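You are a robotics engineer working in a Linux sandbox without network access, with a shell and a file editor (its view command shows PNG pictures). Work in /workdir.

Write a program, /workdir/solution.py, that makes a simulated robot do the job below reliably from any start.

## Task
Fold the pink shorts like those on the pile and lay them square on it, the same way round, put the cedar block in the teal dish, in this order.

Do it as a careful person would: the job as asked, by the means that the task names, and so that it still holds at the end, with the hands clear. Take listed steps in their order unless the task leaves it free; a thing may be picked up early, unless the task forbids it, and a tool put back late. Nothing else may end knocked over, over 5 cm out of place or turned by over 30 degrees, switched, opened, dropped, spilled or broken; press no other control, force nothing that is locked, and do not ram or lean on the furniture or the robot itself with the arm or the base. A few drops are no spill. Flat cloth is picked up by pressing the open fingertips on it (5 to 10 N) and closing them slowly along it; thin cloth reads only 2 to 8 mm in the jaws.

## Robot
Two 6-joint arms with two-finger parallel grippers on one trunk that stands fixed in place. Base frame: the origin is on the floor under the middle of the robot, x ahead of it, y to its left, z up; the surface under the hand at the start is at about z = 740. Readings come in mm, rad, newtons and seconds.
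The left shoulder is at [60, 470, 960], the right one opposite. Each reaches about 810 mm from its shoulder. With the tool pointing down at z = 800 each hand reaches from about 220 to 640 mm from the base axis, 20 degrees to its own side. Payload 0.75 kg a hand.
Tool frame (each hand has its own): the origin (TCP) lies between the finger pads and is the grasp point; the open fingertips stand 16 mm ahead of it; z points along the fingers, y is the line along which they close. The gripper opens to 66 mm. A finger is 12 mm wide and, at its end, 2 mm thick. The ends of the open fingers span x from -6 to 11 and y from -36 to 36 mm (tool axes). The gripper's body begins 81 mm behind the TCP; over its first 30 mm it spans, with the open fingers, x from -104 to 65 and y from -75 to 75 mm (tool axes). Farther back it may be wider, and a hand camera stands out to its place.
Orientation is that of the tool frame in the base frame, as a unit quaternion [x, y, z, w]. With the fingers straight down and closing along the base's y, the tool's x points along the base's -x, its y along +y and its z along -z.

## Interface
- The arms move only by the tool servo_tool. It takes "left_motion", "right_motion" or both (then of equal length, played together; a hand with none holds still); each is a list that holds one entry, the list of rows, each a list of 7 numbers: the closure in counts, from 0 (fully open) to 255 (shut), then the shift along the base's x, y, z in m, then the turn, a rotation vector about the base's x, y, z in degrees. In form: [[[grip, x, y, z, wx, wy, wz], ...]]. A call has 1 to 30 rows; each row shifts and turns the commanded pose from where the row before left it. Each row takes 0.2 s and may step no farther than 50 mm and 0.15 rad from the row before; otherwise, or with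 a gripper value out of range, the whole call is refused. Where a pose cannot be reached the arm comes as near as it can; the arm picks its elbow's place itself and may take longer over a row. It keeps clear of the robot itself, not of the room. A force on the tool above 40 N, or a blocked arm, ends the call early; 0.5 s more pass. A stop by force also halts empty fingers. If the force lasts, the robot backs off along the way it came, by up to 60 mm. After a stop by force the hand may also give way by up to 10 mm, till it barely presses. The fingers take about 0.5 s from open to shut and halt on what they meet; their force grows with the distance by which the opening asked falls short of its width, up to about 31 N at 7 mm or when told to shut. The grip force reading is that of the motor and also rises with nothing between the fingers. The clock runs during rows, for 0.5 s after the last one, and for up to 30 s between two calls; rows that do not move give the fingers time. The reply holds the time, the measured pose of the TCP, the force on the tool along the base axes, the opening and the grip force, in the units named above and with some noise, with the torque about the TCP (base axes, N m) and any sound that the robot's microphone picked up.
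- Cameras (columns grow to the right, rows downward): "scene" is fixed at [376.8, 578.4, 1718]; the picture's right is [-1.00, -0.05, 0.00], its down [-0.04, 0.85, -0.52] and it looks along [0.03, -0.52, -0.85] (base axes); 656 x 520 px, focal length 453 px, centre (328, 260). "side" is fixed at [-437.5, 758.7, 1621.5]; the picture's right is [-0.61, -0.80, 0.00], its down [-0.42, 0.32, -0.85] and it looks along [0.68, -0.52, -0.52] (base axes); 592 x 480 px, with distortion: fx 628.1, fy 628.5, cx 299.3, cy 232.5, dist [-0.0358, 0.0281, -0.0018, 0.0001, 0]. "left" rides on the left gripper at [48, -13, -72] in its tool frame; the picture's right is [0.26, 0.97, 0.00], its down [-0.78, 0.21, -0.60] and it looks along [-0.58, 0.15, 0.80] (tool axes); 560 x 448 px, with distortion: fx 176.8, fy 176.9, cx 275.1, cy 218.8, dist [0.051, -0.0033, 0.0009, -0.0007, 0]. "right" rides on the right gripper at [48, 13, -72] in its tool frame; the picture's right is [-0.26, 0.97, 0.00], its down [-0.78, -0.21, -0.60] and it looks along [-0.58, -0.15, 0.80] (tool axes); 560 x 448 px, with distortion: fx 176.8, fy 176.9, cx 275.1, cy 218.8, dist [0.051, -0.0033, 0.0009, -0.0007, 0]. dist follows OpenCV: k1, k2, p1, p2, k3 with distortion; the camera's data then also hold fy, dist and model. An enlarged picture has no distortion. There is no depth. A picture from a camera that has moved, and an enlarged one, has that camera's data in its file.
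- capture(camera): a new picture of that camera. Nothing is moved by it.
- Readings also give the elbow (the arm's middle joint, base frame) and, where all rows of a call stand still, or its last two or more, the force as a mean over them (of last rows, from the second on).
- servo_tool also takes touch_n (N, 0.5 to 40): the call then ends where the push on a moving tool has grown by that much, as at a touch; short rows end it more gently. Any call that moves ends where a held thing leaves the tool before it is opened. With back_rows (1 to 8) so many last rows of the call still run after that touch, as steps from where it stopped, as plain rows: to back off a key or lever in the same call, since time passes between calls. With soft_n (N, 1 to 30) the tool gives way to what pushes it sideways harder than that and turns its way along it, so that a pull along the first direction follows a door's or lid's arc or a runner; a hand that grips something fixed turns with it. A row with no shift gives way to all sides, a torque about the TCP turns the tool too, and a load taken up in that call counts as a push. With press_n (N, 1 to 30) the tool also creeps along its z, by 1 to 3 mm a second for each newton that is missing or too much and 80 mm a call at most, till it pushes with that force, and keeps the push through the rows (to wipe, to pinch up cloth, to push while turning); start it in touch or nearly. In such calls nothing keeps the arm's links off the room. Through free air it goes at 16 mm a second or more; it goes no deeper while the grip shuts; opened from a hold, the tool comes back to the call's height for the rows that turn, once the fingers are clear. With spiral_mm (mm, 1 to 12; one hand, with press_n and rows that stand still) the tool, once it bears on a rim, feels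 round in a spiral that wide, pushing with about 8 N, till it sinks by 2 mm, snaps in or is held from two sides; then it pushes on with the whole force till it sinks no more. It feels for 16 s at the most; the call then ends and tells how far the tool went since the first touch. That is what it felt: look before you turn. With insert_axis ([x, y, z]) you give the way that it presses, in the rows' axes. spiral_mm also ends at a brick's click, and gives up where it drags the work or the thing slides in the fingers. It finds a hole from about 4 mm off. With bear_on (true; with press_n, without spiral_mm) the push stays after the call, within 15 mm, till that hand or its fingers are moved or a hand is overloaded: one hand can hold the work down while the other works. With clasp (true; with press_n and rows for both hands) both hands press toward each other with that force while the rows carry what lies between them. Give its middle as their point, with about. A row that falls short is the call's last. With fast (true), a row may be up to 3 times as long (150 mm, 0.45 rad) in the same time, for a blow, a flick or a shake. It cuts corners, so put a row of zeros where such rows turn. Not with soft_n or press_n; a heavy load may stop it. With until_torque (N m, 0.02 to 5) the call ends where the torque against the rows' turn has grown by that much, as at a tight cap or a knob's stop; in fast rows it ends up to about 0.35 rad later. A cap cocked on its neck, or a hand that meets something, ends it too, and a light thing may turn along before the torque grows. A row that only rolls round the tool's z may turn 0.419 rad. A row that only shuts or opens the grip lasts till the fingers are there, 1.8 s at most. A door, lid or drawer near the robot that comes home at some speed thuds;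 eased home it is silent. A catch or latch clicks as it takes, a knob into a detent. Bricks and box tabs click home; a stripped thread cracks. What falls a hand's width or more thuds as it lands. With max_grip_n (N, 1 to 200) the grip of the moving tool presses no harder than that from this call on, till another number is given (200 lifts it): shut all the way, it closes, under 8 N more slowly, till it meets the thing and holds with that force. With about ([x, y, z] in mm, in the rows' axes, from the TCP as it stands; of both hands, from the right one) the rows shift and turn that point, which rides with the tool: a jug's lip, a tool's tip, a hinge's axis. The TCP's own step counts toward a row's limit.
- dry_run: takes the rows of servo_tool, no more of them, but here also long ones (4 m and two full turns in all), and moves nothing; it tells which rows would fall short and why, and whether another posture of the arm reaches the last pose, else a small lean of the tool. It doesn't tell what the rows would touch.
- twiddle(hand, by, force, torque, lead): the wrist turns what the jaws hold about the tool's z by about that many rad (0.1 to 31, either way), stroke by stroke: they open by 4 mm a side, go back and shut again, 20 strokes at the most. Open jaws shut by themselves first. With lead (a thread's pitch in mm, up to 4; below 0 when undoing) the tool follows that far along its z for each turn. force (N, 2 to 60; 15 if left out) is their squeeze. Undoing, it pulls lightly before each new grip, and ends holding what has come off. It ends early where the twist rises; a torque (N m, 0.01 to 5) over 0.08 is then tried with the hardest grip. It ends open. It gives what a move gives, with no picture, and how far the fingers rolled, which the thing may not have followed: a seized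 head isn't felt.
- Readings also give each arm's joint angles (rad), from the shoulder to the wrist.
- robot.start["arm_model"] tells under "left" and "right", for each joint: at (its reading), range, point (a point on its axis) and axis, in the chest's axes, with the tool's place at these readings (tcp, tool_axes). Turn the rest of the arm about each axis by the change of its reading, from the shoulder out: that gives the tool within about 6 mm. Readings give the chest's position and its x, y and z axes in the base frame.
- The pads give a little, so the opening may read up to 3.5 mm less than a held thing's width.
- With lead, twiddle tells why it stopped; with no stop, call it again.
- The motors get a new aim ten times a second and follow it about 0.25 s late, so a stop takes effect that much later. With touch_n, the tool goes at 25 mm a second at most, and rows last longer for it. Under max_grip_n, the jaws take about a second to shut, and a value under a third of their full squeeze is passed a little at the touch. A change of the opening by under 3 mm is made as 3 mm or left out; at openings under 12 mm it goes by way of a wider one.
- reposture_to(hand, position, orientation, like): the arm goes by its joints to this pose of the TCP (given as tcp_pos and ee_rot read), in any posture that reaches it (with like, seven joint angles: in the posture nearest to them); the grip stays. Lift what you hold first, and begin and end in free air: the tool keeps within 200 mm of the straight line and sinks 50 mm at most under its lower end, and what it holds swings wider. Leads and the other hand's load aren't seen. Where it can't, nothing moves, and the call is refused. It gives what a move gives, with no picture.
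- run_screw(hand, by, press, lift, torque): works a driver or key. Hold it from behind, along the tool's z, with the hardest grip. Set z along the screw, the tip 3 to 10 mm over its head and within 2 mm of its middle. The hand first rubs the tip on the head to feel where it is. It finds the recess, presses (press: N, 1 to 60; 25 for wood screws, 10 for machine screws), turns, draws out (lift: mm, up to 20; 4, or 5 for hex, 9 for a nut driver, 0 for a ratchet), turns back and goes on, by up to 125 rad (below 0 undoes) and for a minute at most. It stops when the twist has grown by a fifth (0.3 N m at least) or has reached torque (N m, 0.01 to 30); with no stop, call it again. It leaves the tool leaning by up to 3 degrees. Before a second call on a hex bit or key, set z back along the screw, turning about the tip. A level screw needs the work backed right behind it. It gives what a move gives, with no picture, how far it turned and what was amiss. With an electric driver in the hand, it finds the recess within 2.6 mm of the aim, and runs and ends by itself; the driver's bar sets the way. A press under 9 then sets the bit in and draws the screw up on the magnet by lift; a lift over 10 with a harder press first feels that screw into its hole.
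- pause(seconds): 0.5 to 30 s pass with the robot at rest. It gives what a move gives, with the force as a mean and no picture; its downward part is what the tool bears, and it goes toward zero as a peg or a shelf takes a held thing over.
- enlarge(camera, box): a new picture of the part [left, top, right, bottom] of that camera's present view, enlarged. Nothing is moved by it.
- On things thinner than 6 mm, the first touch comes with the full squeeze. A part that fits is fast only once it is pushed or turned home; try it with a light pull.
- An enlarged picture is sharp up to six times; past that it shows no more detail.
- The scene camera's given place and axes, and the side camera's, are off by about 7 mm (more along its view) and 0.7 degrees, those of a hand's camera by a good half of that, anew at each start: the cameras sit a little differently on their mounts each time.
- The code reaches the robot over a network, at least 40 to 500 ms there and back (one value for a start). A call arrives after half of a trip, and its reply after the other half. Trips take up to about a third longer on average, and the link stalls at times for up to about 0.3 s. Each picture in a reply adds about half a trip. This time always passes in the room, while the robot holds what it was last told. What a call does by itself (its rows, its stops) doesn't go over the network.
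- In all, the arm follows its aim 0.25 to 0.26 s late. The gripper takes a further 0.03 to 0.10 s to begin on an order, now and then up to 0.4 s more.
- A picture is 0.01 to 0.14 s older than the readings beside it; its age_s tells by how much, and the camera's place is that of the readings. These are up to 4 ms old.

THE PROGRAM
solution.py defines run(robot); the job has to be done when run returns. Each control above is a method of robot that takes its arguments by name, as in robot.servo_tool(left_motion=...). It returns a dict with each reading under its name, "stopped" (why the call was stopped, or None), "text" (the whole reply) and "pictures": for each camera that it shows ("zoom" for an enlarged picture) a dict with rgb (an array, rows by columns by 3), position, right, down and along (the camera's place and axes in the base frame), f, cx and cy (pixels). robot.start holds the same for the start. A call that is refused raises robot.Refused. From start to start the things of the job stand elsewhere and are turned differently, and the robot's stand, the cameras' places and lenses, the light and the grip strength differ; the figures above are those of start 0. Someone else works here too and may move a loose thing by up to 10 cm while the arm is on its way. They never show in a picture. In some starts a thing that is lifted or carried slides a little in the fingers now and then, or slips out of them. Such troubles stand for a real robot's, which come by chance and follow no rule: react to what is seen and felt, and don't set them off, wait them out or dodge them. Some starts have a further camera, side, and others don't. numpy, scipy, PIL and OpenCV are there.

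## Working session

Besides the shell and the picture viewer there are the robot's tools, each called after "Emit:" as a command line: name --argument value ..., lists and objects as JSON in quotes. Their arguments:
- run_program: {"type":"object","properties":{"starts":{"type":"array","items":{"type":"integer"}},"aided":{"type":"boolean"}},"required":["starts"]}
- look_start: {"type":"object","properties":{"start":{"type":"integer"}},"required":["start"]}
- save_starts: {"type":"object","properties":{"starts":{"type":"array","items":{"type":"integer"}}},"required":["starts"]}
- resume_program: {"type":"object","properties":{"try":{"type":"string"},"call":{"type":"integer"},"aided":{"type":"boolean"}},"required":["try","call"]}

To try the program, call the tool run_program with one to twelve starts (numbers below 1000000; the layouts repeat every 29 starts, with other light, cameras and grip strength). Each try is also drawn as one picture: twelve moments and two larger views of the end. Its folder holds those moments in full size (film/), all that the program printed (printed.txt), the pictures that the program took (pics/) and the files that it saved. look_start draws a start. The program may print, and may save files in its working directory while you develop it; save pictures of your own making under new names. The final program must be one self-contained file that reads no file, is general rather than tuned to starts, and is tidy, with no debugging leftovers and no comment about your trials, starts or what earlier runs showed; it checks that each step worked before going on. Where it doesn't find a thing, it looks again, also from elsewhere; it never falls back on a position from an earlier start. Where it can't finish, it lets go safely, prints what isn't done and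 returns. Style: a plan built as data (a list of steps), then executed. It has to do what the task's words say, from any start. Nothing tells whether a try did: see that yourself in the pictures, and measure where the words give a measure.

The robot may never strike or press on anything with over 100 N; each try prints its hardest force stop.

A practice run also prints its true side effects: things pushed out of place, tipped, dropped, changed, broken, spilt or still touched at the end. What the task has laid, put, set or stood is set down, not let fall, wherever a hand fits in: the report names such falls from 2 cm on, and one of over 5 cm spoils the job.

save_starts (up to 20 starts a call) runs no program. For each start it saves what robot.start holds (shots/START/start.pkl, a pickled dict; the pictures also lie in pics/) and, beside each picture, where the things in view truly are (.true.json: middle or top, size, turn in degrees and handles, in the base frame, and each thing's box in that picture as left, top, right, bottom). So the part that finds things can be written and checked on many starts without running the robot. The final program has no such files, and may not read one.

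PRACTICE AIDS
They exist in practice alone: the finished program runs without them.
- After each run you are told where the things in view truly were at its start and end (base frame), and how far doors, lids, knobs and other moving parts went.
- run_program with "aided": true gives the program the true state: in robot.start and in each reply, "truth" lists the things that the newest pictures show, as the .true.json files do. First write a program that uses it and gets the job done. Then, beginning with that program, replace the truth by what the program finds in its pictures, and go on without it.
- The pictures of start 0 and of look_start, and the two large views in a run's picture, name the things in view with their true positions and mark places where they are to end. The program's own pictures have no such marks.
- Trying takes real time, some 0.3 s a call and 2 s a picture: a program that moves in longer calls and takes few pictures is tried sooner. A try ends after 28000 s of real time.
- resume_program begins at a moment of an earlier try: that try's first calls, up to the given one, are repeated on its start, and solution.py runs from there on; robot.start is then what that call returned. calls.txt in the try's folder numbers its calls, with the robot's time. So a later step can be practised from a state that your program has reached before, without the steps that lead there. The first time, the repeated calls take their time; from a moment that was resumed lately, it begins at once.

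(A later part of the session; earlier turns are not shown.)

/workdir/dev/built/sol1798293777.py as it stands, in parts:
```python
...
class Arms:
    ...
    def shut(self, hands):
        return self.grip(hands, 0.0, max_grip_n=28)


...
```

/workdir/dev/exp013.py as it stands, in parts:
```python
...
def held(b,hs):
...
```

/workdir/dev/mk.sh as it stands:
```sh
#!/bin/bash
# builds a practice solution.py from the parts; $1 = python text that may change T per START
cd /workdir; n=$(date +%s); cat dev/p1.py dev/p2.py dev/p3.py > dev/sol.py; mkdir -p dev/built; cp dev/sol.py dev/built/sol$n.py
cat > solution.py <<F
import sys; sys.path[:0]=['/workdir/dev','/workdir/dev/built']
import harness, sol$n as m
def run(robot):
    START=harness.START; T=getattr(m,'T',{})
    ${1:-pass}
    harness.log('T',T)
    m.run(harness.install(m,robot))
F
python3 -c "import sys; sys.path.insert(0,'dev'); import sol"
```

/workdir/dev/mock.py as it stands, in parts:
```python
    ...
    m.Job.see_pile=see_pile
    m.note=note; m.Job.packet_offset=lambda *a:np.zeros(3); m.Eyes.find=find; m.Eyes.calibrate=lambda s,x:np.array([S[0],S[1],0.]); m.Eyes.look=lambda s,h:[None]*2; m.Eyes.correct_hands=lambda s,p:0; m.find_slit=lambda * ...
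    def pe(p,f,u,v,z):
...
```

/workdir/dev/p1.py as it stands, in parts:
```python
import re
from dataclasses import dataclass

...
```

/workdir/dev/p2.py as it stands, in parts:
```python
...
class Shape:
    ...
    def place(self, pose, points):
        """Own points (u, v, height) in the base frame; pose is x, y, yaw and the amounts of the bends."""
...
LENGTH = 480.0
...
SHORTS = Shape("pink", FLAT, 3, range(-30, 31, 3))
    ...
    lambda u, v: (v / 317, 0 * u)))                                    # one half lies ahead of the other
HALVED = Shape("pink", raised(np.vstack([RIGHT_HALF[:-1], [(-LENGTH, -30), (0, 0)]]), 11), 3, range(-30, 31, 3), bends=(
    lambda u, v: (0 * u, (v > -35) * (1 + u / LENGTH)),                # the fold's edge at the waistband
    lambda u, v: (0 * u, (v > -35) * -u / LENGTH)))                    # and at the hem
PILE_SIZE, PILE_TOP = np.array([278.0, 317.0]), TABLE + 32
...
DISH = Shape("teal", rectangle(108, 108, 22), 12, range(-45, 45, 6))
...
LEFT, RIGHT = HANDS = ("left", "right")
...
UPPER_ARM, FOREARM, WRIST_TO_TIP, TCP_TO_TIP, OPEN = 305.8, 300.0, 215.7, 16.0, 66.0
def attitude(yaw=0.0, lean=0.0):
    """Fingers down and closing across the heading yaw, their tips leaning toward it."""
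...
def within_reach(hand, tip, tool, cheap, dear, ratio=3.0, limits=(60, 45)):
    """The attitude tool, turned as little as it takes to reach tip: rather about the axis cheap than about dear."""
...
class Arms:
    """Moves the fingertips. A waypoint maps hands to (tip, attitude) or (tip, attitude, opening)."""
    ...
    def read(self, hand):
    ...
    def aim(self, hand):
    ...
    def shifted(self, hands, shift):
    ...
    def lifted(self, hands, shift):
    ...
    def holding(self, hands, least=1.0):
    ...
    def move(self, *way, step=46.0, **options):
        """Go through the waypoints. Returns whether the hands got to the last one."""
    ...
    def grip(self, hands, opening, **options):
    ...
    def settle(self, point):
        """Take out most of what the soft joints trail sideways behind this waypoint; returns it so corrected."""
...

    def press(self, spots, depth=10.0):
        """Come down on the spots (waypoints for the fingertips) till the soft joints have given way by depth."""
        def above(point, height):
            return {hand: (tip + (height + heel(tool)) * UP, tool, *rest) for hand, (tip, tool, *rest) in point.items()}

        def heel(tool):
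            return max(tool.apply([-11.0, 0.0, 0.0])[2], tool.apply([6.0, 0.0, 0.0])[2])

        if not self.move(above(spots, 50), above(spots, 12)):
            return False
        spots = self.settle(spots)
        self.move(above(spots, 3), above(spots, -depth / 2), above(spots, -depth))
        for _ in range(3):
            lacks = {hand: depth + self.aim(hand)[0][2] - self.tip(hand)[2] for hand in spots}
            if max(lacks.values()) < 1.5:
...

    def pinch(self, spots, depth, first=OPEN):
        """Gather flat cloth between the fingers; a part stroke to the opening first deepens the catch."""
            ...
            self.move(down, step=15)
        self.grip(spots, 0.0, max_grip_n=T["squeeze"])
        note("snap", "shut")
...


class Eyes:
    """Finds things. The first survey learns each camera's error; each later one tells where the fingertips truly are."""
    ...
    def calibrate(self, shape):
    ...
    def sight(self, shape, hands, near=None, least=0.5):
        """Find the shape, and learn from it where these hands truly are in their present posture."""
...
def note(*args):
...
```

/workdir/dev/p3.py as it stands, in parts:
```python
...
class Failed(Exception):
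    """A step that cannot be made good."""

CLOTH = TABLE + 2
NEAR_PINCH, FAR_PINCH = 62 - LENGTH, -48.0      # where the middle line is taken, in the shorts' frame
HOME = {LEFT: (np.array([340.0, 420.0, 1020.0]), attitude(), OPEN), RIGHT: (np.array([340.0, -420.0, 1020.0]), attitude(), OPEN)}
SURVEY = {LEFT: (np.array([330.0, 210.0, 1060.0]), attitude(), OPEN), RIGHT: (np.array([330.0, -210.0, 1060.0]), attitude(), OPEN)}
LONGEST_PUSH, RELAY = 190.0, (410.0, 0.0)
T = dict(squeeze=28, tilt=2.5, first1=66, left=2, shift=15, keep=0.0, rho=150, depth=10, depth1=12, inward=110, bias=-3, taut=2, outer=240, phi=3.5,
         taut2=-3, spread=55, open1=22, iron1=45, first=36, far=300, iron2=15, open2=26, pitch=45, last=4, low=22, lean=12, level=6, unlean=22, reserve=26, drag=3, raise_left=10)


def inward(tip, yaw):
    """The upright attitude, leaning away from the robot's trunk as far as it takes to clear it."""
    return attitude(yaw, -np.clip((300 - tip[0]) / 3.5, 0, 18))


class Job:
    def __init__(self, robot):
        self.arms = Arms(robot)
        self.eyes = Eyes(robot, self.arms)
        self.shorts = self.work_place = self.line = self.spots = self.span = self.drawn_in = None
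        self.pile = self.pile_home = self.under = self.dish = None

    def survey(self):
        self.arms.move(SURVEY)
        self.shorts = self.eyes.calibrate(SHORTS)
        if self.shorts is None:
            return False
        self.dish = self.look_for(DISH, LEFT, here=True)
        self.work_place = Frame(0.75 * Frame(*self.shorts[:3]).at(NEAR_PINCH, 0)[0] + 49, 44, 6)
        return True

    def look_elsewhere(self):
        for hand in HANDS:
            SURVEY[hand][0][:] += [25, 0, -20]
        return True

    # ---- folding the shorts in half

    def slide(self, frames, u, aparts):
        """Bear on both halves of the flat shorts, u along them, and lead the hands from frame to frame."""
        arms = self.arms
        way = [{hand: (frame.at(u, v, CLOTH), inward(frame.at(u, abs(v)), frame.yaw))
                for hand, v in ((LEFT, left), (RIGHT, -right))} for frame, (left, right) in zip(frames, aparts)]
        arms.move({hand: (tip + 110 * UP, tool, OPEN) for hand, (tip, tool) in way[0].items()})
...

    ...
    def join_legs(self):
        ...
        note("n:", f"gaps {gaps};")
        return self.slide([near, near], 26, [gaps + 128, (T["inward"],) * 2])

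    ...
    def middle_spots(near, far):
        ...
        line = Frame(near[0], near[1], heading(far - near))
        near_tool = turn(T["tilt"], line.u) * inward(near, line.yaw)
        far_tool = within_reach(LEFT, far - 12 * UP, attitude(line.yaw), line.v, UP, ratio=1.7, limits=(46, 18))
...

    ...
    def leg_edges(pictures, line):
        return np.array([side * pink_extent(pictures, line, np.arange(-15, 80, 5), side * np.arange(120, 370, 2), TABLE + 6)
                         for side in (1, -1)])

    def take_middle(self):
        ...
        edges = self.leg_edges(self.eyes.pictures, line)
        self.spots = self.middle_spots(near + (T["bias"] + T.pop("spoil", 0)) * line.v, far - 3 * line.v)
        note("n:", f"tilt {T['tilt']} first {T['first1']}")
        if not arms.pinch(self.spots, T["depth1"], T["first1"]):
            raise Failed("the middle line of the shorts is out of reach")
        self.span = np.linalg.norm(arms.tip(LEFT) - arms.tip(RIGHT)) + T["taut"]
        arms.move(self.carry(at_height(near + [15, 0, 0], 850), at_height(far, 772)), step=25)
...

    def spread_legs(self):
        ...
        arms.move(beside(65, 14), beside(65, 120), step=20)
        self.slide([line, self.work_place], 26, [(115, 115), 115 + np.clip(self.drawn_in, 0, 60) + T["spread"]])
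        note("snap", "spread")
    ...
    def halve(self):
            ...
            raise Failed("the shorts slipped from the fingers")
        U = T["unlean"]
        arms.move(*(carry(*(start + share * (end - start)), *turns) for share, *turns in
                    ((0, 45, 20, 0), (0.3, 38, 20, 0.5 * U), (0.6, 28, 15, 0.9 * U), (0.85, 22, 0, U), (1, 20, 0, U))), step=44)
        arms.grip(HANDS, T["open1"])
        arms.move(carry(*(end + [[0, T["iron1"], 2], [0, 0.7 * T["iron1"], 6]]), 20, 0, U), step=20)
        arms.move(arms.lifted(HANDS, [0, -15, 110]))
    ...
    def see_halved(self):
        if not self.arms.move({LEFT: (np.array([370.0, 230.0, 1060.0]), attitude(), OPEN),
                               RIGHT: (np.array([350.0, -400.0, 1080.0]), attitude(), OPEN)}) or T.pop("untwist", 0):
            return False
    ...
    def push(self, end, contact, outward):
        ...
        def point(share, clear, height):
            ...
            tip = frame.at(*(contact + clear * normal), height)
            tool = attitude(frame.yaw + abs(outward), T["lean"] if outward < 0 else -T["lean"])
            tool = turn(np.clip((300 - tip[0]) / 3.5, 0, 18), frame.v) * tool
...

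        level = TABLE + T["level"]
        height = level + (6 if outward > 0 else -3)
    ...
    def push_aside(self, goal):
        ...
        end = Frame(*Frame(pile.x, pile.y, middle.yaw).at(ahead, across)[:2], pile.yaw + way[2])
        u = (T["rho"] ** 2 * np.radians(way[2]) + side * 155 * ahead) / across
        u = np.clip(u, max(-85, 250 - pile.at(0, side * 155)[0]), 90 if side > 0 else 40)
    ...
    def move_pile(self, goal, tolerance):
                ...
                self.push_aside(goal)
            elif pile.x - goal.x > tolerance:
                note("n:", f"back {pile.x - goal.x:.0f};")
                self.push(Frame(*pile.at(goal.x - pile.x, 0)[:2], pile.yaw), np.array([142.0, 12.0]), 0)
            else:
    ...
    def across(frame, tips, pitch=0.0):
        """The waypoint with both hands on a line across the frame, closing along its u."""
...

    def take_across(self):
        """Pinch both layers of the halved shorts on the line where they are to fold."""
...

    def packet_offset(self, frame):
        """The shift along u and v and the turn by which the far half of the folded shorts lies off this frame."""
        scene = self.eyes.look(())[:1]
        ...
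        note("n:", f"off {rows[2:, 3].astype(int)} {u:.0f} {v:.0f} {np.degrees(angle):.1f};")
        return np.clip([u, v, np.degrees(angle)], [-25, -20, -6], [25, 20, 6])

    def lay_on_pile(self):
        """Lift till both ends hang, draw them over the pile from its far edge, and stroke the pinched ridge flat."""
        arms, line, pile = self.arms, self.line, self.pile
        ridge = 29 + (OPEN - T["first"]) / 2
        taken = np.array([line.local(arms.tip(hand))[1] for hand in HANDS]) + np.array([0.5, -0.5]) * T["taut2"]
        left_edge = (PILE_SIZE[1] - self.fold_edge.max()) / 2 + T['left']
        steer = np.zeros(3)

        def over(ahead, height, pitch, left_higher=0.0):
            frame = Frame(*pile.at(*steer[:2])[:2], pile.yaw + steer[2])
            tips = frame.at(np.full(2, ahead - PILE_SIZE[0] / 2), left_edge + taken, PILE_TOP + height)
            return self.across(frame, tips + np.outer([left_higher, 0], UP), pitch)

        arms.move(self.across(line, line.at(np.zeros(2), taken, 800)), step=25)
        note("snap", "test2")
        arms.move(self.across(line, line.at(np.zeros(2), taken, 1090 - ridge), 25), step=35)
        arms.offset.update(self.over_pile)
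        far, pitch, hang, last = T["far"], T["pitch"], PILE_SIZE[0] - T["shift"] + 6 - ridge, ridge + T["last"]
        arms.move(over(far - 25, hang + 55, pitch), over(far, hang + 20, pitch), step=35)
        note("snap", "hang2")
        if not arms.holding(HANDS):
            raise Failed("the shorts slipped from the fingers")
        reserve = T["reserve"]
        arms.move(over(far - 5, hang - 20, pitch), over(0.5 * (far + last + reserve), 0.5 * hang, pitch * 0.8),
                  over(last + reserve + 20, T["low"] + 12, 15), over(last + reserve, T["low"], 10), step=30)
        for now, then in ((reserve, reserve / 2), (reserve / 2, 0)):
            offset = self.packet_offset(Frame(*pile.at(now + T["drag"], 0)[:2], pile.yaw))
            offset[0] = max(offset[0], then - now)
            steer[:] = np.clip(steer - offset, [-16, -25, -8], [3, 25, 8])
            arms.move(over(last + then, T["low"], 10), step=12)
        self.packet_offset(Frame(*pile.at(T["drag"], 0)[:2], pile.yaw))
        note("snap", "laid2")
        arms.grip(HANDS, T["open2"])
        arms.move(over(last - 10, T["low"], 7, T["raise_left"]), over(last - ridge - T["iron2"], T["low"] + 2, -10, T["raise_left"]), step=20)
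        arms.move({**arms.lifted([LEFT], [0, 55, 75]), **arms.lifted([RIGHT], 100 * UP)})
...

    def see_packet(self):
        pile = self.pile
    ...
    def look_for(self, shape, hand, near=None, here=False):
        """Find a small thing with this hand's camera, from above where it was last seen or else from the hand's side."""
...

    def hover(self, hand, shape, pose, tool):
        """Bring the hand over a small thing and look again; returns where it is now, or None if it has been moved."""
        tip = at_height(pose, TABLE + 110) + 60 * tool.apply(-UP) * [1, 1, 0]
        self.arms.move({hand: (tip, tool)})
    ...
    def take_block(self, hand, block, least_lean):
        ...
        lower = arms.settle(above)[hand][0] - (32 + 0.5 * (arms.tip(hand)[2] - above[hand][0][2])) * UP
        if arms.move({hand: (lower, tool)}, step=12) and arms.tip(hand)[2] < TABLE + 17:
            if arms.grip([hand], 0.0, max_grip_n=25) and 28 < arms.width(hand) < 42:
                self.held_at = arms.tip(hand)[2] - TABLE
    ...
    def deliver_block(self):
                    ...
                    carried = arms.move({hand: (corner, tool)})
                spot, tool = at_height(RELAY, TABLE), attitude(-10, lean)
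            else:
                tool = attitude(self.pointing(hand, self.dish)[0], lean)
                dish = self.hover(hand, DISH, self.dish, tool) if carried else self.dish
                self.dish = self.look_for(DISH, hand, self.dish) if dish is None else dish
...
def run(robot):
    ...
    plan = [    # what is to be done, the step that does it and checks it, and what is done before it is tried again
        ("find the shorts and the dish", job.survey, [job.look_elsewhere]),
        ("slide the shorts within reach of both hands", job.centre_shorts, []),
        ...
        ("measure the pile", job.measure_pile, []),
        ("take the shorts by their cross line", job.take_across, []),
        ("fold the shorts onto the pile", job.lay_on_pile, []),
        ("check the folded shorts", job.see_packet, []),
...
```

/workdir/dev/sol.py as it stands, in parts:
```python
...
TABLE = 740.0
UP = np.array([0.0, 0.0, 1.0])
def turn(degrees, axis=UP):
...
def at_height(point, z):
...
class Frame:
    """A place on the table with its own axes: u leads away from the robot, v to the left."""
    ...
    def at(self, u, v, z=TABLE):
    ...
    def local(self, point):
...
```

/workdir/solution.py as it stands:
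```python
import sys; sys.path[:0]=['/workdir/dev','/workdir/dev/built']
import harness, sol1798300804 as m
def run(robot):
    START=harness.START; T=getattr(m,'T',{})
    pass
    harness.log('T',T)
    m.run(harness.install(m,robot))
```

```bash
cd /workdir; cp dev/p2.py dev/p2_025.py; cp dev/p3.py dev/p3_025.py; python3 - <<'E'
import re
p=open('dev/p2.py').read()
def rep(s,a,b,n=1):
    assert s.count(a)>=1,a
    return s.replace(a,b) if n==0 else s.replace(a,b,n)
p=rep(p,"(-LENGTH, -30), (0, 0)]]), 11)","(-LENGTH, -30), (0, 0)]]), 16)")
p=rep(p,'''        spots = self.settle(spots)
''','''        depths = {hand: depth + np.clip(self.tip(hand)[2] - self.aim(hand)[0][2] - 4, 0, 6) for hand in spots}
        spots = self.settle(spots)
''')
p=rep(p,"lacks = {hand: depth + self.aim","lacks = {hand: depths[hand] + self.aim")
p=rep(p,'max_grip_n=T["squeeze"]','max_grip_n=28')
p=rep(p,"def press(self, spots, depth=10.0):","def press(self, spots, depth):")
open('dev/p2.py','w').write(p)

p=open('dev/p3.py').read()
a=p.index('CLOTH = TABLE + 2'); b=p.index('def inward')
p=p[:a]+'''CLOTH = TABLE + 2
NEAR_PINCH, FAR_PINCH = 62 - LENGTH, -48.0      # where the middle line is taken, in the shorts' frame
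CROSS = 15 - PILE_SIZE[0]                       # where the cross line is taken
PART_STROKE, RIDGE = 36.0, 44.0                 # the first stroke there, and the length of cloth that the pinch gathers
LONGEST_PUSH, PILE_GYRATION = 190.0, 150.0
RELAY = (410.0, 0.0)                            # where the block passes from the right hand to the left one
HOME = {LEFT: (np.array([340.0, 420.0, 1020.0]), attitude(), OPEN),
        RIGHT: (np.array([340.0, -420.0, 1020.0]), attitude(), OPEN)}
T = dict(lead=8, reserve=26, drag=3, gain=0.6, spoil=0, spoil2=0)


'''+p[b:]
a=p.index('class Job:'); b=p.index('    # ---- folding the shorts in half')
p=p[:a]+'''class Job:
    """Each step returns whether it has worked."""

    def __init__(self, robot):
        self.arms = Arms(robot)
        self.eyes = Eyes(robot, self.arms)
        self.viewpoint = np.array([330.0, 210.0, 1060.0])
        self.shorts = self.work_place = self.line = self.spots = self.span = self.drawn_in = None
        self.fold_edge = self.holds = self.over_pile = None
        self.least_hold = 4.2
        self.pile = self.pile_home = self.under = self.dish = self.held_at = None

    def overlook(self):
        self.arms.move({LEFT: (self.viewpoint, attitude(), OPEN), RIGHT: (self.viewpoint * [1, -1, 1], attitude(), OPEN)})

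    def change_viewpoint(self):
        self.viewpoint = self.viewpoint + [25, 0, -20]

    def survey(self):
        self.overlook()
        self.shorts = self.eyes.calibrate(SHORTS)
        if self.shorts is None:
            return False
        self.dish = self.look_for(DISH, LEFT, here=True)
        self.work_place = Frame(0.75 * Frame(*self.shorts[:3]).at(NEAR_PINCH, 0)[0] + 49, 44, 6)
        return True

'''+p[b:]
p=rep(p,"        self.arms.move(SURVEY)\n        self.shorts = self.eyes.sight(SHORTS","        self.overlook()\n        self.shorts = self.eyes.sight(SHORTS")
p=rep(p,'(T["inward"],) * 2','(110, 110)')
p=rep(p,'turn(T["tilt"], line.u)','turn(2.5, line.u)')
p=rep(p,'near + (T["bias"] + T.pop("spoil", 0)) * line.v','near - (3 - T.pop("spoil", 0)) * line.v')
p=rep(p,'''        note("n:", f"tilt {T['tilt']} first {T['first1']}")\n''','')
p=rep(p,'arms.pinch(self.spots, T["depth1"], T["first1"])','arms.pinch(self.spots, depth=12)')
p=rep(p,'+ T["taut"]','+ 2')
p=rep(p,'+ T["spread"]]','+ 55]')
p=rep(p,'''        U = T["unlean"]\n''','')
p=rep(p,'(0.3, 38, 20, 0.5 * U), (0.6, 28, 15, 0.9 * U), (0.85, 22, 0, U), (1, 20, 0, U)','(0.3, 38, 20, 11), (0.6, 28, 15, 20), (0.85, 22, 0, 22), (1, 20, 0, 22)')
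p=rep(p,'T["open1"]','22.0')
p=rep(p,'[[0, T["iron1"], 2], [0, 0.7 * T["iron1"], 6]]), 20, 0, U)','[[0, 45, 2], [0, 32, 6]]), 20, 0, 22)')
p=rep(p,' or T.pop("untwist", 0)','')
p=rep(p,'T["lean"] if outward < 0 else -T["lean"]','12 if outward < 0 else -12')
p=rep(p,'TABLE + T["level"]','TABLE + 6')
p=rep(p,'T["rho"] ** 2','PILE_GYRATION ** 2')
p=rep(p,'elif pile.x - goal.x > tolerance:','elif pile.x - goal.x > 24:')
p=rep(p,'np.array([142.0, 12.0])','np.array([163.0, 12.0])')
a=p.index('    def take_across(self):'); b=p.index('    def packet_offset')
p=p[:a]+'''    def see_cross_line(self):
        """Find the line on which the halved shorts are to fold, and the two places on it that the hands will hold."""
        shorts = Frame(*self.shorts[:3])
        self.arms.move(self.across(shorts, [shorts.at(CROSS, 30, 900), shorts.at(CROSS, -230, 900)]))
        pose = self.eyes.sight(HALVED, HANDS)
        if pose is None:
            return False
        shorts = Frame(*pose[:3])
        self.fold_edge = shorts.local(HALVED.place(pose, [(0, 0, 0), (CROSS, -17, 0)]))[:, 1]
        self.line = Frame(*shorts.at(CROSS + 8.5, 0)[:2], shorts.yaw - 3.5)
        self.holds = np.array([self.fold_edge[1] - 42, -240.0])
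        return True

    def on_cross_line(self, z, pitch=0.0):
        return self.across(self.line, self.line.at(np.zeros(2), self.holds, z), pitch)

    def take_across(self):
        """Pinch the cross line with each hand that is still empty, and raise it to feel that both layers are held."""
        arms, line, spots = self.arms, self.line, self.on_cross_line(CLOTH)
        tip = spots[RIGHT][0]
        spots[RIGHT] = (tip, within_reach(RIGHT, tip, attitude(line.yaw + 90), line.u, line.v, ratio=9))
        empty = [arms.opening[hand] > 0 for hand in HANDS]
        if not arms.pinch({hand: spots[hand] for hand in np.compress(empty, HANDS)}, depth=10, first=PART_STROKE):
            raise Failed("the cross line of the shorts is out of reach")
        self.holds = np.where(empty, line.local([arms.tip(hand) for hand in HANDS])[:, 1] + [-1.5, 1.5], self.holds)
        arms.move(self.on_cross_line(785), step=25)
        note("snap", "test2")
        return arms.holding(HANDS, self.least_hold) and not T.pop("spoil2", 0)

    def loosen(self):
        """Lower the cross line again; a hand that holds too little lets go, to pinch farther in."""
        arms = self.arms
        weak = [not arms.holding([hand], self.least_hold) for hand in HANDS]
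        weak = weak if any(weak) else [True, False]     # DEV
        arms.move(self.on_cross_line(CLOTH + 2), step=25)
        arms.grip(np.compress(weak, HANDS), OPEN)
        arms.move(arms.lifted(np.compress(weak, HANDS), 60 * UP))
        self.holds = self.holds + np.multiply(weak, [-14, 14])
        self.least_hold -= 1.2

'''+p[b:]
p=rep(p,'return np.clip([u, v, np.degrees(angle)], [-25, -20, -6], [25, 20, 6])','return u, v, angle')
p=rep(p,'The shift along u and v and the turn by','The shift along u and v and the turn (rad) by')
a=p.index('    def lay_on_pile(self):'); b=p.index('    def see_packet')
p=p[:a]+'''    def lay_on_pile(self):
        """Lift till both ends hang, draw them over the pile from its far edge, and stroke the pinched ridge flat."""
        arms, pile = self.arms, self.pile
        sides = self.holds + (PILE_SIZE[1] - self.fold_edge.max()) / 2 + 2
        pulled, aside = np.array([T["lead"], 0.0]), 0.0

        def over(ahead, height, pitch, left_higher=0.0):
            tips = pile.at(ahead - PILE_SIZE[0] / 2 - pulled, sides + aside, PILE_TOP + height)
            return self.across(pile, tips + np.outer([left_higher, 0], UP), pitch)

        arms.move(self.on_cross_line(800), self.on_cross_line(1090 - RIDGE, 25), step=35)
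        arms.offset.update(self.over_pile)
        hang, short = 6 - CROSS - RIDGE, RIDGE + 4 + T["reserve"]
        arms.move(over(275, hang + 55, 45), over(300, hang + 20, 45), step=35)
        note("snap", "hang2")
        if not arms.holding(HANDS):
            raise Failed("the shorts slipped from the fingers")
        arms.move(over(295, hang - 20, 45), over(150 + short / 2, hang / 2, 36), over(short + 20, 34, 15), over(short, 22, 10), step=30)
        for _ in range(5):
            ahead, left, angle = self.packet_offset(Frame(*pile.at(T["drag"], 0)[:2], pile.yaw))
            lacks = np.clip(ahead - angle * sides, 0, np.minimum(14, T["reserve"] + 28 - pulled))
            if lacks.max() < 4:
                break
            pulled = pulled + lacks
            aside = np.clip(aside - T["gain"] * (left - 105 * angle), -14, 14)
            arms.move(over(short, 22, 10), step=12)
        note("n:", f"pulled {pulled.round()} aside {aside:.0f};")
        note("snap", "laid2")
        arms.grip(HANDS, 26.0)
        arms.move(over(short - 10, 22, 7, 10), over(short - RIDGE - 15, 24, -10, 10), step=20)
        arms.move({**arms.lifted([LEFT], [0, 55, 75]), **arms.lifted([RIGHT], 100 * UP)})
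        return True

'''+p[b:]
p=rep(p,'''    def hover(self, hand, shape, pose, tool):''','''    def hover(self, hand, shape, pose, tool, height=110):''')
p=rep(p,'tip = at_height(pose, TABLE + 110)','tip = at_height(pose, TABLE + height)')
p=rep(p,'self.hover(hand, DISH, self.dish, tool)','self.hover(hand, DISH, self.dish, tool, 60)')
p=rep(p,'attitude(-10, lean)','attitude(88, lean)')
p=rep(p,'''        if arms.move({hand: (lower, tool)}, step=12) and arms.tip(hand)[2] < TABLE + 17:
''','''        if arms.move({hand: (lower, tool)}, step=12) and arms.tip(hand)[2] > TABLE + 15:
            arms.move(arms.shifted([hand], -min(arms.tip(hand)[2] - spot[2], 14) * UP), step=12)
        if arms.tip(hand)[2] < TABLE + 18:
''')
p=rep(p,'job.survey, [job.look_elsewhere]','job.survey, [job.change_viewpoint]')
p=rep(p,'''        ("take the shorts by their cross line", job.take_across, []),
''','''        ("find the cross line of the shorts", job.see_cross_line, [job.see_halved]),
        ("take the shorts by their cross line", job.take_across, [job.loosen]),
''')
open('dev/p3.py','w').write(p)
E
grep -n 'T\[\|T\.' dev/p[23].py | cut -c1-140; sed -i 's/m.Job.packet_offset=lambda \*a:np.zeros(3)/m.Job.packet_offset=lambda *a:np.array([8.,0,0])/' dev/mock.py; bash dev/mk.sh; python3 dev/mock.py $(seq 0 28) 2>&1 | cut -c1-150 | grep -v "^start" | sort | awk '{k=$2$3$4; if(c[k]++<2) print}' | head -40
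```

```text
dev/p2.py:27:        u, v = own = points.T[:2]
dev/p2.py:31:        return Frame(*pose[:3]).at(u, v) + np.multiply.outer(points.T[2], UP)
dev/p3.py:118:        self.spots = self.middle_spots(near - (3 - T.pop("spoil", 0)) * line.v, far - 3 * line.v)
dev/p3.py:310:        return arms.holding(HANDS, self.least_hold) and not T.pop("spoil2", 0)
dev/p3.py:343:        pulled, aside = np.array([T["lead"], 0.0]), 0.0
dev/p3.py:351:        hang, short = 6 - CROSS - RIDGE, RIDGE + 4 + T["reserve"]
dev/p3.py:358:            ahead, left, angle = self.packet_offset(Frame(*pile.at(T["drag"], 0)[:2], pile.yaw))
dev/p3.py:359:            lacks = np.clip(ahead - angle * sides, 0, np.minimum(14, T["reserve"] + 28 - pulled))
dev/p3.py:363:            aside = np.clip(aside - T["gain"] * (left - 105 * angle), -14, 14)
dev/p3.py:536:    ][:T.get("steps", 99)]
  drawn [ 651. -271.  -57.] [ 591. -291.  -57.]
  drawn [ 702. -274.  142.] [ 597. -306.  142.]
  drawn [ 713. -258. -162.] [ 608. -292. -162.]
  drawn [ 716. -347. -123.] [ 610. -367. -123.]
  drawn [ 719. -252.  -98.] [ 615. -287.  -98.]
  drawn [ 719. -362.  -97.] [ 613. -379.  -97.]
  drawn [ 753. -406.  -19.] [ 643. -416.  -19.]
  reach draw_block 937 right -4 [634.0, -417.0, 753.0] [0.59, 0.05, -0.81]
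  reach take_middle 624 left -1 [635.0, 83.0, 728.0] [0.68, -0.14, -0.72]
  reach take_middle 624 left -1 [635.0, 83.0, 728.0] [0.68, -0.14, -0.72]
```

```bash
cd /workdir; sed -i 's/^from dataclasses import dataclass/from dataclasses import dataclass\nfrom itertools import compress/' dev/p1.py; sed -i 's/for hand in np.compress(empty, HANDS)/for hand in compress(HANDS, empty)/; s/np.compress(weak, HANDS)/compress(HANDS, weak)/g' dev/p3.py; bash dev/mk.sh "T['spoil2']=int(START==3)"; T="dict(spoil2=1)" python3 dev/mock.py 3
```

```text
start 3 time 233
```

Emit:
run_program --starts '[19,21,26,3,60,70,76,83,71,73,75,80]' --aided true

```text
start 19: the program ran to its end; ended at 268 s after 240 calls; force stops 0; side effects: none; picture: runs/026_start19/film.png
truly, at the start (base frame, mm): pink shorts middle [476.0, -60.0, 743.0], its own corners (two of the hem, then the upper outer ends) [[238.0, -377.0, 746.0], [238.0, 257.0, 746.0], [718.0, 139.0, 746.0], [717.0, -255.0, 750.0]], the middle of its top edge [718.0, -60.0, 743.0], 100% lying open; cedar block middle [721.0, -427.0, 751.0], turned -169.0 degrees; teal dish top [585.0, 321.0, 744.0], turned -84.0 degrees; folded blue shorts middle [391.0, -545.0, 764.0], turned -83.0 degrees; folded yellow shorts middle [398.0, -550.0, 748.0], turned -86.0 degrees; teal dish middle [585.0, 321.0, 751.0], turned -84.0 degrees
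truly, at the end (base frame, mm): pink shorts middle [389.0, -528.0, 781.0], its own corners (two of the hem, then the upper outer ends) [[428.0, -701.0, 773.0], [435.0, -713.0, 781.0], [541.0, -586.0, 776.0], [524.0, -562.0, 806.0]], the middle of its top edge [529.0, -388.0, 779.0], 31% lying open; cedar block middle [596.0, 318.0, 755.0], turned -15.0 degrees; teal dish top [585.0, 321.0, 744.0], turned -84.0 degrees; folded blue shorts middle [399.0, -549.0, 764.0], turned -84.0 degrees; folded yellow shorts middle [408.0, -547.0, 748.0], turned -87.0 degrees; teal dish middle [585.0, 321.0, 751.0], turned -84.0 degrees

start 21: the program ran to its end; ended at 794 s after 591 calls; force stops 3, the hardest at 43 N; side effects: none; picture: runs/026_start21/film.png
truly, at the start (base frame, mm): pink shorts middle [426.0, 40.0, 743.0], its own corners (two of the hem, then the upper outer ends) [[188.0, -277.0, 746.0], [188.0, 357.0, 746.0], [668.0, 239.0, 746.0], [667.0, -155.0, 750.0]], the middle of its top edge [668.0, 40.0, 743.0], 100% lying open; cedar block middle [719.0, -252.0, 751.0], turned -98.0 degrees; teal dish top [638.0, 364.0, 744.0], turned -117.0 degrees; folded blue shorts middle [342.0, -457.0, 764.0], turned -80.0 degrees; folded yellow shorts middle [349.0, -462.0, 748.0], turned -83.0 degrees; teal dish middle [638.0, 364.0, 751.0], turned -117.0 degrees
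truly, at the end (base frame, mm): pink shorts middle [350.0, -448.0, 781.0], its own corners (two of the hem, then the upper outer ends) [[403.0, -609.0, 773.0], [428.0, -614.0, 781.0], [504.0, -504.0, 760.0], [505.0, -486.0, 800.0]], the middle of its top edge [499.0, -310.0, 776.0], 32% lying open; cedar block middle [390.0, 98.0, 758.0], turned -128.0 degrees; teal dish top [638.0, 364.0, 744.0], turned -117.0 degrees; folded blue shorts middle [353.0, -465.0, 764.0], turned -86.0 degrees; folded yellow shorts middle [366.0, -461.0, 748.0], turned -90.0 degrees; teal dish middle [638.0, 364.0, 751.0], turned -117.0 degrees
Stopped: three tries did not do it. Not done: put the block in the dish

start 26: the program ran to its end; ended at 245 s after 215 calls; force stops 0; side effects: none; picture: runs/026_start26/film.png
truly, at the start (base frame, mm): pink shorts middle [476.0, -10.0, 743.0], its own corners (two of the hem, then the upper outer ends) [[238.0, -327.0, 746.0], [238.0, 307.0, 746.0], [718.0, 189.0, 746.0], [717.0, -205.0, 750.0]], the middle of its top edge [718.0, -10.0, 743.0], 100% lying open; cedar block middle [635.0, -452.0, 751.0], turned -126.0 degrees; teal dish top [624.0, 378.0, 744.0], turned -103.0 degrees; folded blue shorts middle [413.0, -486.0, 764.0], turned -89.0 degrees
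truly, at the end (base frame, mm): pink shorts middle [421.0, -469.0, 781.0], its own corners (two of the hem, then the upper outer ends) [[482.0, -640.0, 770.0], [484.0, -646.0, 783.0], [569.0, -534.0, 774.0], [534.0, -538.0, 798.0]], the middle of its top edge [559.0, -352.0, 799.0], 30% lying open; cedar block middle [629.0, 375.0, 755.0], turned -8.0 degrees; teal dish top [624.0, 378.0, 744.0], turned -103.0 degrees; folded blue shorts middle [421.0, -493.0, 764.0], turned -90.0 degrees; folded yellow shorts middle [430.0, -492.0, 748.0], turned -93.0 degrees; teal dish middle [624.0, 378.0, 751.0], turned -103.0 degrees

start 3: the program ran to its end; ended at 285 s after 203 calls; force stops 0; side effects: none; picture: runs/026_start3/film.png
truly, at the start (base frame, mm): pink shorts middle [426.0, 90.0, 743.0], its own corners (two of the hem, then the upper outer ends) [[188.0, -227.0, 746.0], [188.0, 407.0, 746.0], [668.0, 289.0, 746.0], [667.0, -105.0, 750.0]], the middle of its top edge [668.0, 90.0, 743.0], 100% lying open; cedar block middle [638.0, -433.0, 751.0], turned -116.0 degrees; teal dish top [612.0, 424.0, 744.0], turned -82.0 degrees; folded blue shorts middle [359.0, -423.0, 764.0], turned -89.0 degrees; folded yellow shorts middle [365.0, -428.0, 748.0], turned -92.0 degrees; teal dish middle [612.0, 424.0, 751.0], turned -82.0 degrees
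truly, at the end (base frame, mm): pink shorts middle [345.0, -411.0, 782.0], its own corners (two of the hem, then the upper outer ends) [[413.0, -537.0, 774.0], [436.0, -576.0, 783.0], [505.0, -445.0, 775.0], [495.0, -429.0, 805.0]], the middle of its top edge [465.0, -251.0, 775.0], 31% lying open; cedar block middle [612.0, 419.0, 755.0], turned -5.0 degrees; teal dish top [612.0, 424.0, 744.0], turned -82.0 degrees; folded blue shorts middle [371.0, -428.0, 764.0], turned -88.0 degrees; folded yellow shorts middle [378.0, -428.0, 748.0], turned -90.0 degrees; teal dish middle [612.0, 424.0, 751.0], turned -82.0 degrees

start 60: the program ran to its end; ended at 256 s after 208 calls; force stops 0; side effects: none; picture: runs/026_start60/film.png
truly, at the start (base frame, mm): pink shorts middle [426.0, -10.0, 743.0], its own corners (two of the hem, then the upper outer ends) [[188.0, -327.0, 746.0], [188.0, 307.0, 746.0], [668.0, 189.0, 746.0], [667.0, -205.0, 750.0]], the middle of its top edge [668.0, -10.0, 743.0], 100% lying open; cedar block middle [604.0, -350.0, 751.0], turned -61.0 degrees; teal dish top [456.0, 394.0, 744.0], turned -90.0 degrees; teal dish middle [456.0, 394.0, 751.0], turned -90.0 degrees; folded blue shorts middle [342.0, -506.0, 764.0], turned -86.0 degrees; folded yellow shorts middle [349.0, -511.0, 748.0], turned -88.0 degrees
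truly, at the end (base frame, mm): pink shorts middle [342.0, -488.0, 781.0], its own corners (two of the hem, then the upper outer ends) [[401.0, -652.0, 773.0], [419.0, -648.0, 779.0], [484.0, -554.0, 770.0], [485.0, -545.0, 802.0]], the middle of its top edge [490.0, -362.0, 790.0], 30% lying open; cedar block middle [452.0, 393.0, 755.0], turned 168.0 degrees; teal dish top [456.0, 394.0, 744.0], turned -90.0 degrees; folded blue shorts middle [345.0, -506.0, 764.0], turned -88.0 degrees; folded yellow shorts middle [356.0, -500.0, 748.0], turned -91.0 degrees; teal dish middle [456.0, 394.0, 751.0], turned -90.0 degrees

start 70: the program ran to its end; ended at 230 s after 202 calls; force stops 0; side effects: none; picture: runs/026_start70/film.png
truly, at the start (base frame, mm): pink shorts middle [426.0, -10.0, 743.0], its own corners (two of the hem, then the upper outer ends) [[188.0, -327.0, 746.0], [188.0, 307.0, 746.0], [668.0, 189.0, 746.0], [667.0, -205.0, 750.0]], the middle of its top edge [668.0, -10.0, 743.0], 100% lying open; cedar block middle [605.0, -389.0, 751.0], turned 91.0 degrees; teal dish top [604.0, 335.0, 744.0], turned -96.0 degrees; teal dish middle [604.0, 335.0, 751.0], turned -96.0 degrees; folded blue shorts middle [404.0, -505.0, 764.0], turned -93.0 degrees
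truly, at the end (base frame, mm): pink shorts middle [400.0, -497.0, 781.0], its own corners (two of the hem, then the upper outer ends) [[444.0, -631.0, 773.0], [463.0, -670.0, 783.0], [556.0, -557.0, 773.0], [551.0, -532.0, 799.0]], the middle of its top edge [550.0, -359.0, 775.0], 32% lying open; cedar block middle [602.0, 334.0, 755.0], turned -16.0 degrees; teal dish top [603.0, 336.0, 744.0], turned -96.0 degrees; folded blue shorts middle [421.0, -510.0, 764.0], turned -91.0 degrees; folded yellow shorts middle [429.0, -510.0, 748.0], turned -94.0 degrees; teal dish middle [603.0, 336.0, 751.0], turned -96.0 degrees

start 76: the program ran to its end; ended at 277 s after 204 calls; force stops 0; side effects: none; picture: runs/026_start76/film.png
truly, at the start (base frame, mm): pink shorts middle [426.0, -10.0, 743.0], its own corners (two of the hem, then the upper outer ends) [[188.0, -327.0, 746.0], [188.0, 307.0, 746.0], [668.0, 189.0, 746.0], [667.0, -205.0, 750.0]], the middle of its top edge [668.0, -10.0, 743.0], 100% lying open; cedar block middle [638.0, -454.0, 751.0], turned -39.0 degrees; teal dish top [405.0, 386.0, 744.0], turned -125.0 degrees; teal dish middle [405.0, 386.0, 751.0], turned -125.0 degrees; folded blue shorts middle [373.0, -515.0, 764.0], turned -92.0 degrees; folded yellow shorts middle [378.0, -521.0, 748.0], turned -94.0 degrees
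truly, at the end (base frame, mm): pink shorts middle [361.0, -499.0, 782.0], its own corners (two of the hem, then the upper outer ends) [[426.0, -654.0, 773.0], [437.0, -661.0, 783.0], [499.0, -568.0, 772.0], [501.0, -558.0, 801.0]], the middle of its top edge [516.0, -376.0, 783.0], 30% lying open; cedar block middle [403.0, 381.0, 755.0], turned 165.0 degrees; teal dish top [405.0, 386.0, 744.0], turned -125.0 degrees; folded blue shorts middle [369.0, -514.0, 764.0], turned -92.0 degrees; teal dish middle [405.0, 386.0, 751.0], turned -125.0 degrees; folded yellow shorts middle [377.0, -512.0, 748.0], turned -94.0 degrees

start 83: the program ran to its end; ended at 232 s after 207 calls; force stops 0; side effects: none; picture: runs/026_start83/film.png
truly, at the start (base frame, mm): pink shorts middle [426.0, -10.0, 743.0], its own corners (two of the hem, then the upper outer ends) [[188.0, -327.0, 746.0], [188.0, 307.0, 746.0], [668.0, 189.0, 746.0], [667.0, -205.0, 750.0]], the middle of its top edge [668.0, -10.0, 743.0], 100% lying open; cedar block middle [612.0, -456.0, 751.0], turned -160.0 degrees; teal dish top [645.0, 327.0, 744.0], turned -125.0 degrees; folded blue shorts middle [339.0, -521.0, 764.0], turned -89.0 degrees
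truly, at the end (base frame, mm): pink shorts middle [317.0, -530.0, 781.0], its own corners (two of the hem, then the upper outer ends) [[367.0, -705.0, 751.0], [375.0, -716.0, 755.0], [458.0, -573.0, 774.0], [456.0, -560.0, 803.0]], the middle of its top edge [449.0, -377.0, 780.0], 32% lying open; cedar block middle [636.0, 310.0, 755.0], turned -14.0 degrees; teal dish top [643.0, 324.0, 744.0], turned -125.0 degrees; folded blue shorts middle [332.0, -539.0, 764.0], turned -89.0 degrees; folded yellow shorts middle [342.0, -537.0, 748.0], turned -91.0 degrees; teal dish middle [643.0, 324.0, 751.0], turned -125.0 degrees

start 71: the program ran to its end; ended at 230 s after 194 calls; force stops 0; side effects: none; picture: runs/026_start71/film.png
truly, at the start (base frame, mm): pink shorts middle [426.0, 40.0, 743.0], its own corners (two of the hem, then the upper outer ends) [[188.0, -277.0, 746.0], [188.0, 357.0, 746.0], [668.0, 239.0, 746.0], [667.0, -155.0, 750.0]], the middle of its top edge [668.0, 40.0, 743.0], 100% lying open; cedar block middle [713.0, -258.0, 751.0], turned -162.0 degrees; teal dish top [604.0, 438.0, 744.0], turned -128.0 degrees; folded blue shorts middle [313.0, -469.0, 764.0], turned -90.0 degrees; folded yellow shorts middle [319.0, -475.0, 748.0], turned -93.0 degrees; teal dish middle [604.0, 438.0, 751.0], turned -128.0 degrees
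truly, at the end (base frame, mm): pink shorts middle [343.0, -465.0, 783.0], its own corners (two of the hem, then the upper outer ends) [[371.0, -608.0, 773.0], [380.0, -652.0, 771.0], [499.0, -493.0, 761.0], [488.0, -517.0, 790.0]], the middle of its top edge [482.0, -320.0, 791.0], 30% lying open; cedar block middle [592.0, 440.0, 755.0], turned -2.0 degrees; teal dish top [604.0, 438.0, 744.0], turned -128.0 degrees; folded blue shorts middle [349.0, -477.0, 764.0], turned -94.0 degrees; folded yellow shorts middle [358.0, -475.0, 748.0], turned -97.0 degrees; teal dish middle [604.0, 438.0, 751.0], turned -128.0 degrees

start 73: the program ran to its end; ended at 368 s after 224 calls; force stops 5, the hardest at 45 N; side effects: fs pile was pushed out of place; picture: runs/026_start73/film.png
truly, at the start (base frame, mm): pink shorts middle [476.0, -60.0, 743.0], its own corners (two of the hem, then the upper outer ends) [[238.0, -377.0, 746.0], [238.0, 257.0, 746.0], [718.0, 139.0, 746.0], [717.0, -255.0, 750.0]], the middle of its top edge [718.0, -60.0, 743.0], 100% lying open; cedar block middle [716.0, -347.0, 751.0], turned -123.0 degrees; teal dish top [614.0, 294.0, 744.0], turned -87.0 degrees; folded blue shorts middle [398.0, -549.0, 764.0], turned -85.0 degrees; folded yellow shorts middle [404.0, -554.0, 748.0], turned -88.0 degrees; teal dish middle [614.0, 294.0, 751.0], turned -87.0 degrees
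truly, at the end (base frame, mm): pink shorts middle [390.0, -497.0, 782.0], its own corners (two of the hem, then the upper outer ends) [[445.0, -657.0, 749.0], [461.0, -663.0, 742.0], [510.0, -565.0, 780.0], [500.0, -555.0, 812.0]], the middle of its top edge [528.0, -373.0, 788.0], 30% lying open; cedar block middle [616.0, 294.0, 755.0], turned -17.0 degrees; teal dish top [614.0, 294.0, 744.0], turned -87.0 degrees; folded blue shorts middle [388.0, -493.0, 764.0], turned -92.0 degrees; folded yellow shorts middle [405.0, -472.0, 748.0], turned -93.0 degrees; teal dish middle [614.0, 294.0, 751.0], turned -87.0 degrees

start 75: the program ran to its end; ended at 297 s after 228 calls; force stops 0; side effects: none; picture: runs/026_start75/film.png
truly, at the start (base frame, mm): pink shorts middle [476.0, -60.0, 743.0], its own corners (two of the hem, then the upper outer ends) [[238.0, -377.0, 746.0], [238.0, 257.0, 746.0], [718.0, 139.0, 746.0], [717.0, -255.0, 750.0]], the middle of its top edge [718.0, -60.0, 743.0], 100% lying open; cedar block middle [753.0, -406.0, 751.0], turned -19.0 degrees; teal dish top [595.0, 275.0, 744.0], turned -90.0 degrees; folded blue shorts middle [401.0, -538.0, 764.0], turned -88.0 degrees; folded yellow shorts middle [408.0, -543.0, 748.0], turned -91.0 degrees; teal dish middle [595.0, 275.0, 751.0], turned -90.0 degrees
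truly, at the end (base frame, mm): pink shorts middle [406.0, -526.0, 782.0], its own corners (two of the hem, then the upper outer ends) [[447.0, -703.0, 769.0], [460.0, -702.0, 787.0], [556.0, -575.0, 774.0], [555.0, -579.0, 806.0]], the middle of its top edge [562.0, -393.0, 796.0], 31% lying open; cedar block middle [600.0, 277.0, 755.0], turned 159.0 degrees; teal dish top [595.0, 276.0, 744.0], turned -90.0 degrees; folded blue shorts middle [414.0, -542.0, 764.0], turned -92.0 degrees; folded yellow shorts middle [424.0, -540.0, 748.0], turned -94.0 degrees; teal dish middle [595.0, 276.0, 751.0], turned -90.0 degrees

start 80: the program ran to its end; ended at 240 s after 232 calls; force stops 0; side effects: none; picture: runs/026_start80/film.png
truly, at the start (base frame, mm): pink shorts middle [426.0, 90.0, 743.0], its own corners (two of the hem, then the upper outer ends) [[188.0, -227.0, 746.0], [188.0, 407.0, 746.0], [668.0, 289.0, 746.0], [667.0, -105.0, 750.0]], the middle of its top edge [668.0, 90.0, 743.0], 100% lying open; cedar block middle [702.0, -274.0, 751.0], turned 142.0 degrees; teal dish top [619.0, 453.0, 744.0], turned -123.0 degrees; teal dish middle [619.0, 453.0, 751.0], turned -123.0 degrees; folded blue shorts middle [356.0, -413.0, 764.0], turned -91.0 degrees; folded yellow shorts middle [362.0, -418.0, 748.0], turned -93.0 degrees
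truly, at the end (base frame, mm): pink shorts middle [336.0, -402.0, 782.0], its own corners (two of the hem, then the upper outer ends) [[361.0, -564.0, 773.0], [387.0, -589.0, 782.0], [483.0, -427.0, 773.0], [477.0, -437.0, 804.0]], the middle of its top edge [440.0, -251.0, 769.0], 29% lying open; cedar block middle [622.0, 451.0, 755.0], turned -2.0 degrees; teal dish top [619.0, 453.0, 744.0], turned -123.0 degrees; folded blue shorts middle [361.0, -430.0, 764.0], turned -94.0 degrees; folded yellow shorts middle [374.0, -422.0, 748.0], turned -96.0 degrees; teal dish middle [619.0, 453.0, 751.0], turned -123.0 degrees
```

```bash
cd /workdir; cat > dev/s3.sh <<'E'
# closed loop and result, compact
for d in /workdir/runs/$1_start*; do s=${d##*start}; echo -n "$s: "; awk '/STEP lay_on_pile/,/STEP return_pile/' $d/log.txt | grep "n: \|RESULT \(end\|laid2\)" | sed -e 's/ n: off \[[^]]*\]/o/' -e 's/ n: //' -e 's/ RESULT //' -e 's/HR,HL,WL,WR,S//' | tr '\n' ' ' | sed -e 's/laid2 [^ ]*\(\[[^[]*\]\)\] [^ ]* pile [^ ]* [^ ]*/laid \1/' -e 's/ pile / /'; echo; done
E
bash dev/s3.sh 026; python3 dev/mv.py pack 4 400 026 end
```

```text
19: o 38 -7 -0.6; o 28 -11 -2.8; o 20 -13 -4.8; o 8 -12 -6.1; o 5 -10 -6.6; pulled [54. 42.] aside 10; laid2  [[155,-309,1],[160,-322,11],[279,-216,2],[268,-193,34],[299,-19,7]] 64.0 [404,-215] 14.0 125 lay_on_pile:874 t=133.9 l[212,-131,794] e[3,8,-12] F[3,-11,-6] w=26.4 g=0.0 M[-0.16,-0.22,0.05] a[1.6,-1.3,-0.8] tilt=-8.4 r[253,-310,803] e[-5,-3,7] F[-6,-5,2] w=25.9 g=0.1 M[0.05,-0.2,0.02] a[0.2,1.3,0.2] tilt=11.2 !! left hand out of reach, approached as far as the arm can: row 4 (row 4: the arm would meet the robot's body; short by 6.0 mm and 0.035 rad) end  [[154,-309,1],[160,-322,10],[278,-206,4],[263,-180,35],[285,-8,8]] 35.0 pile [404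,-215] 14.0 o 0 -12 -4.3; 
21: o 21 -2 0.3; o 13 -2 -0.2; o 8 -3 -3.2; o 7 -1 -5.7; o 3 -1 -4.8; pulled [54. 31.] aside -5; laid2  [[178,-304,1],[202,-312,10],[286,-210,-11],[290,-191,26],[298,-15,2]] 58.0 [382,-207] 5.0 end  [[177,-304,1],[202,-311,9],[286,-208,-11],[289,-189,28],[296,-13,4]] 31.0 pile [382,-208] 5.0 o 4 -2 -4.2; 
26: o 17 -18 -4.4; o 12 -18 -4.5; o 10 -14 -1.4; o 6 -11 -1.0; o 2 -9 -1.0; pulled [54. 32.] aside 14; laid2  [[202,-301,-1],[204,-308,12],[290,-197,2],[255,-197,30],[279,-21,35]] 54.0 [416,-191] 11.0 end  [[202,-301,-1],[204,-307,12],[288,-195,2],[253,-198,26],[275,-13,28]] 30.0 pile [416,-191] 11.0 o 2 -8 -0.1; 
3: o 8 11 4.2; o 2 9 3.2; o -2 7 2.7; pulled [11. 19.] aside -4; laid2  [[182,-263,2],[204,-302,14],[282,-177,0],[282,-169,26],[258,18,4]] 70.0 [413,-219] 7.0 end  [[182,-263,2],[204,-302,13],[275,-173,3],[266,-157,34],[245,21,8]] 34.0 pile [413,-219] 7.0 o -5 12 3.7; 
60: o 28 -12 0.2; o 21 -11 -0.2; o 17 -7 -4.6; o 8 -6 -5.0; o 5 -6 -5.0; pulled [54. 42.] aside 12; laid2  [[192,-304,1],[209,-300,7],[278,-213,-8],[284,-210,27],[303,-26,13]] 46.0 [400,-197] 10.0 end  [[192,-304,1],[209,-300,7],[276,-208,-2],[278,-198,30],[289,-17,19]] 31.0 pile [400,-197] 10.0 o 2 -7 -2.7; 
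70: o 32 -1 -2.0; o 22 -2 -2.6; o 12 -3 -2.0; o 3 -4 -2.8; o 2 -4 -2.8; pulled [54. 38.] aside -4; laid2  [[166,-278,1],[184,-317,13],[277,-203,0],[275,-182,23],[271,-6,4]] 56.0 [418,-197] 10.0 end  [[166,-278,1],[184,-317,12],[276,-202,1],[270,-175,29],[266,-4,7]] 33.0 pile [418,-197] 10.0 o 3 -1 -2.1; 
71: o 14 8 -1.6; o 5 5 -2.1; o -0 4 -1.2; pulled [31. 15.] aside -12; laid2  [[170,-287,1],[180,-331,0],[288,-165,-16],[286,-195,10],[274,0,20]] 58.0 [370,-227] 6.0 end  [[170,-287,1],[181,-331,-1],[289,-164,-11],[281,-189,18],[262,6,23]] 41.0 pile [370,-227] 6.0 o -1 7 -0.4; 
73: o 23 -7 0.8; o 18 -6 -0.8; o 11 -3 -1.8; o 4 -2 -1.4; o 1 -2 -1.1; pulled [54. 39.] aside 7; laid2  [[203,-313,-17],[218,-322,-25],[263,-223,5],[263,-226,32],[295,-37,12]] 44.0 [411,-240] 9.0 end  [[203,-313,-17],[220,-321,-26],[264,-214,9],[252,-203,42],[274,-21,18]] 42.0 pile [410,-240] 9.0 o -10 -1 2.1; 
75: o 19 -16 -0.3; o 17 -12 -2.6; o 14 -9 -3.9; o 7 -8 -4.1; o 4 -7 -3.7; pulled [54. 39.] aside 14; laid2  [[177,-315,-1],[188,-314,17],[283,-187,1],[286,-199,25],[293,-7,18]] 51.0 [421,-231] 9.0 end  [[178,-316,0],[189,-313,17],[283,-185,2],[281,-188,35],[284,-3,25]] 41.0 pile [420,-231] 9.0 o 2 -4 -1.6; 
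76: o 20 1 2.6; o 12 1 2.2; o 2 1 -0.3; pulled [30. 28.] aside 4; laid2  [[202,-295,1],[212,-301,13],[272,-206,0],[273,-194,31],[283,-14,13]] 57.0 [422,-213] 8.0 end  [[201,-294,1],[212,-301,13],[272,-206,1],[272,-195,30],[282,-14,13]] 38.0 pile [422,-213] 8.0 o -2 -1 -1.1; 
80: o 18 11 4.7; o 13 10 3.3; o 3 7 1.6; o -3 5 1.4; pulled [28. 33.] aside -6; laid2  [[151,-291,2],[176,-316,13],[278,-162,-6],[285,-187,3],[272,6,20]] 53.0 [412,-239] 4.0 end  [[151,-291,2],[178,-313,11],[262,-145,1],[257,-157,30],[214,33,10]] 43.0 pile [411,-239] 4.0 o -23 10 7.6; 
83: o 26 -12 5.7; o 11 -4 3.8; o 1 -5 2.3; o -3 -6 1.6; pulled [27. 32.] aside 14; laid2  [[175,-322,-18],[181,-335,-17],[272,-197,0],[273,-191,36],[278,-8,8]] 50.0 [404,-240] 4.0 end  [[176,-323,-17],[182,-335,-14],[266,-190,2],[264,-176,33],[259,5,9]] 33.0 pile [403,-240] 4.0 o -8 2 4.7; 
```

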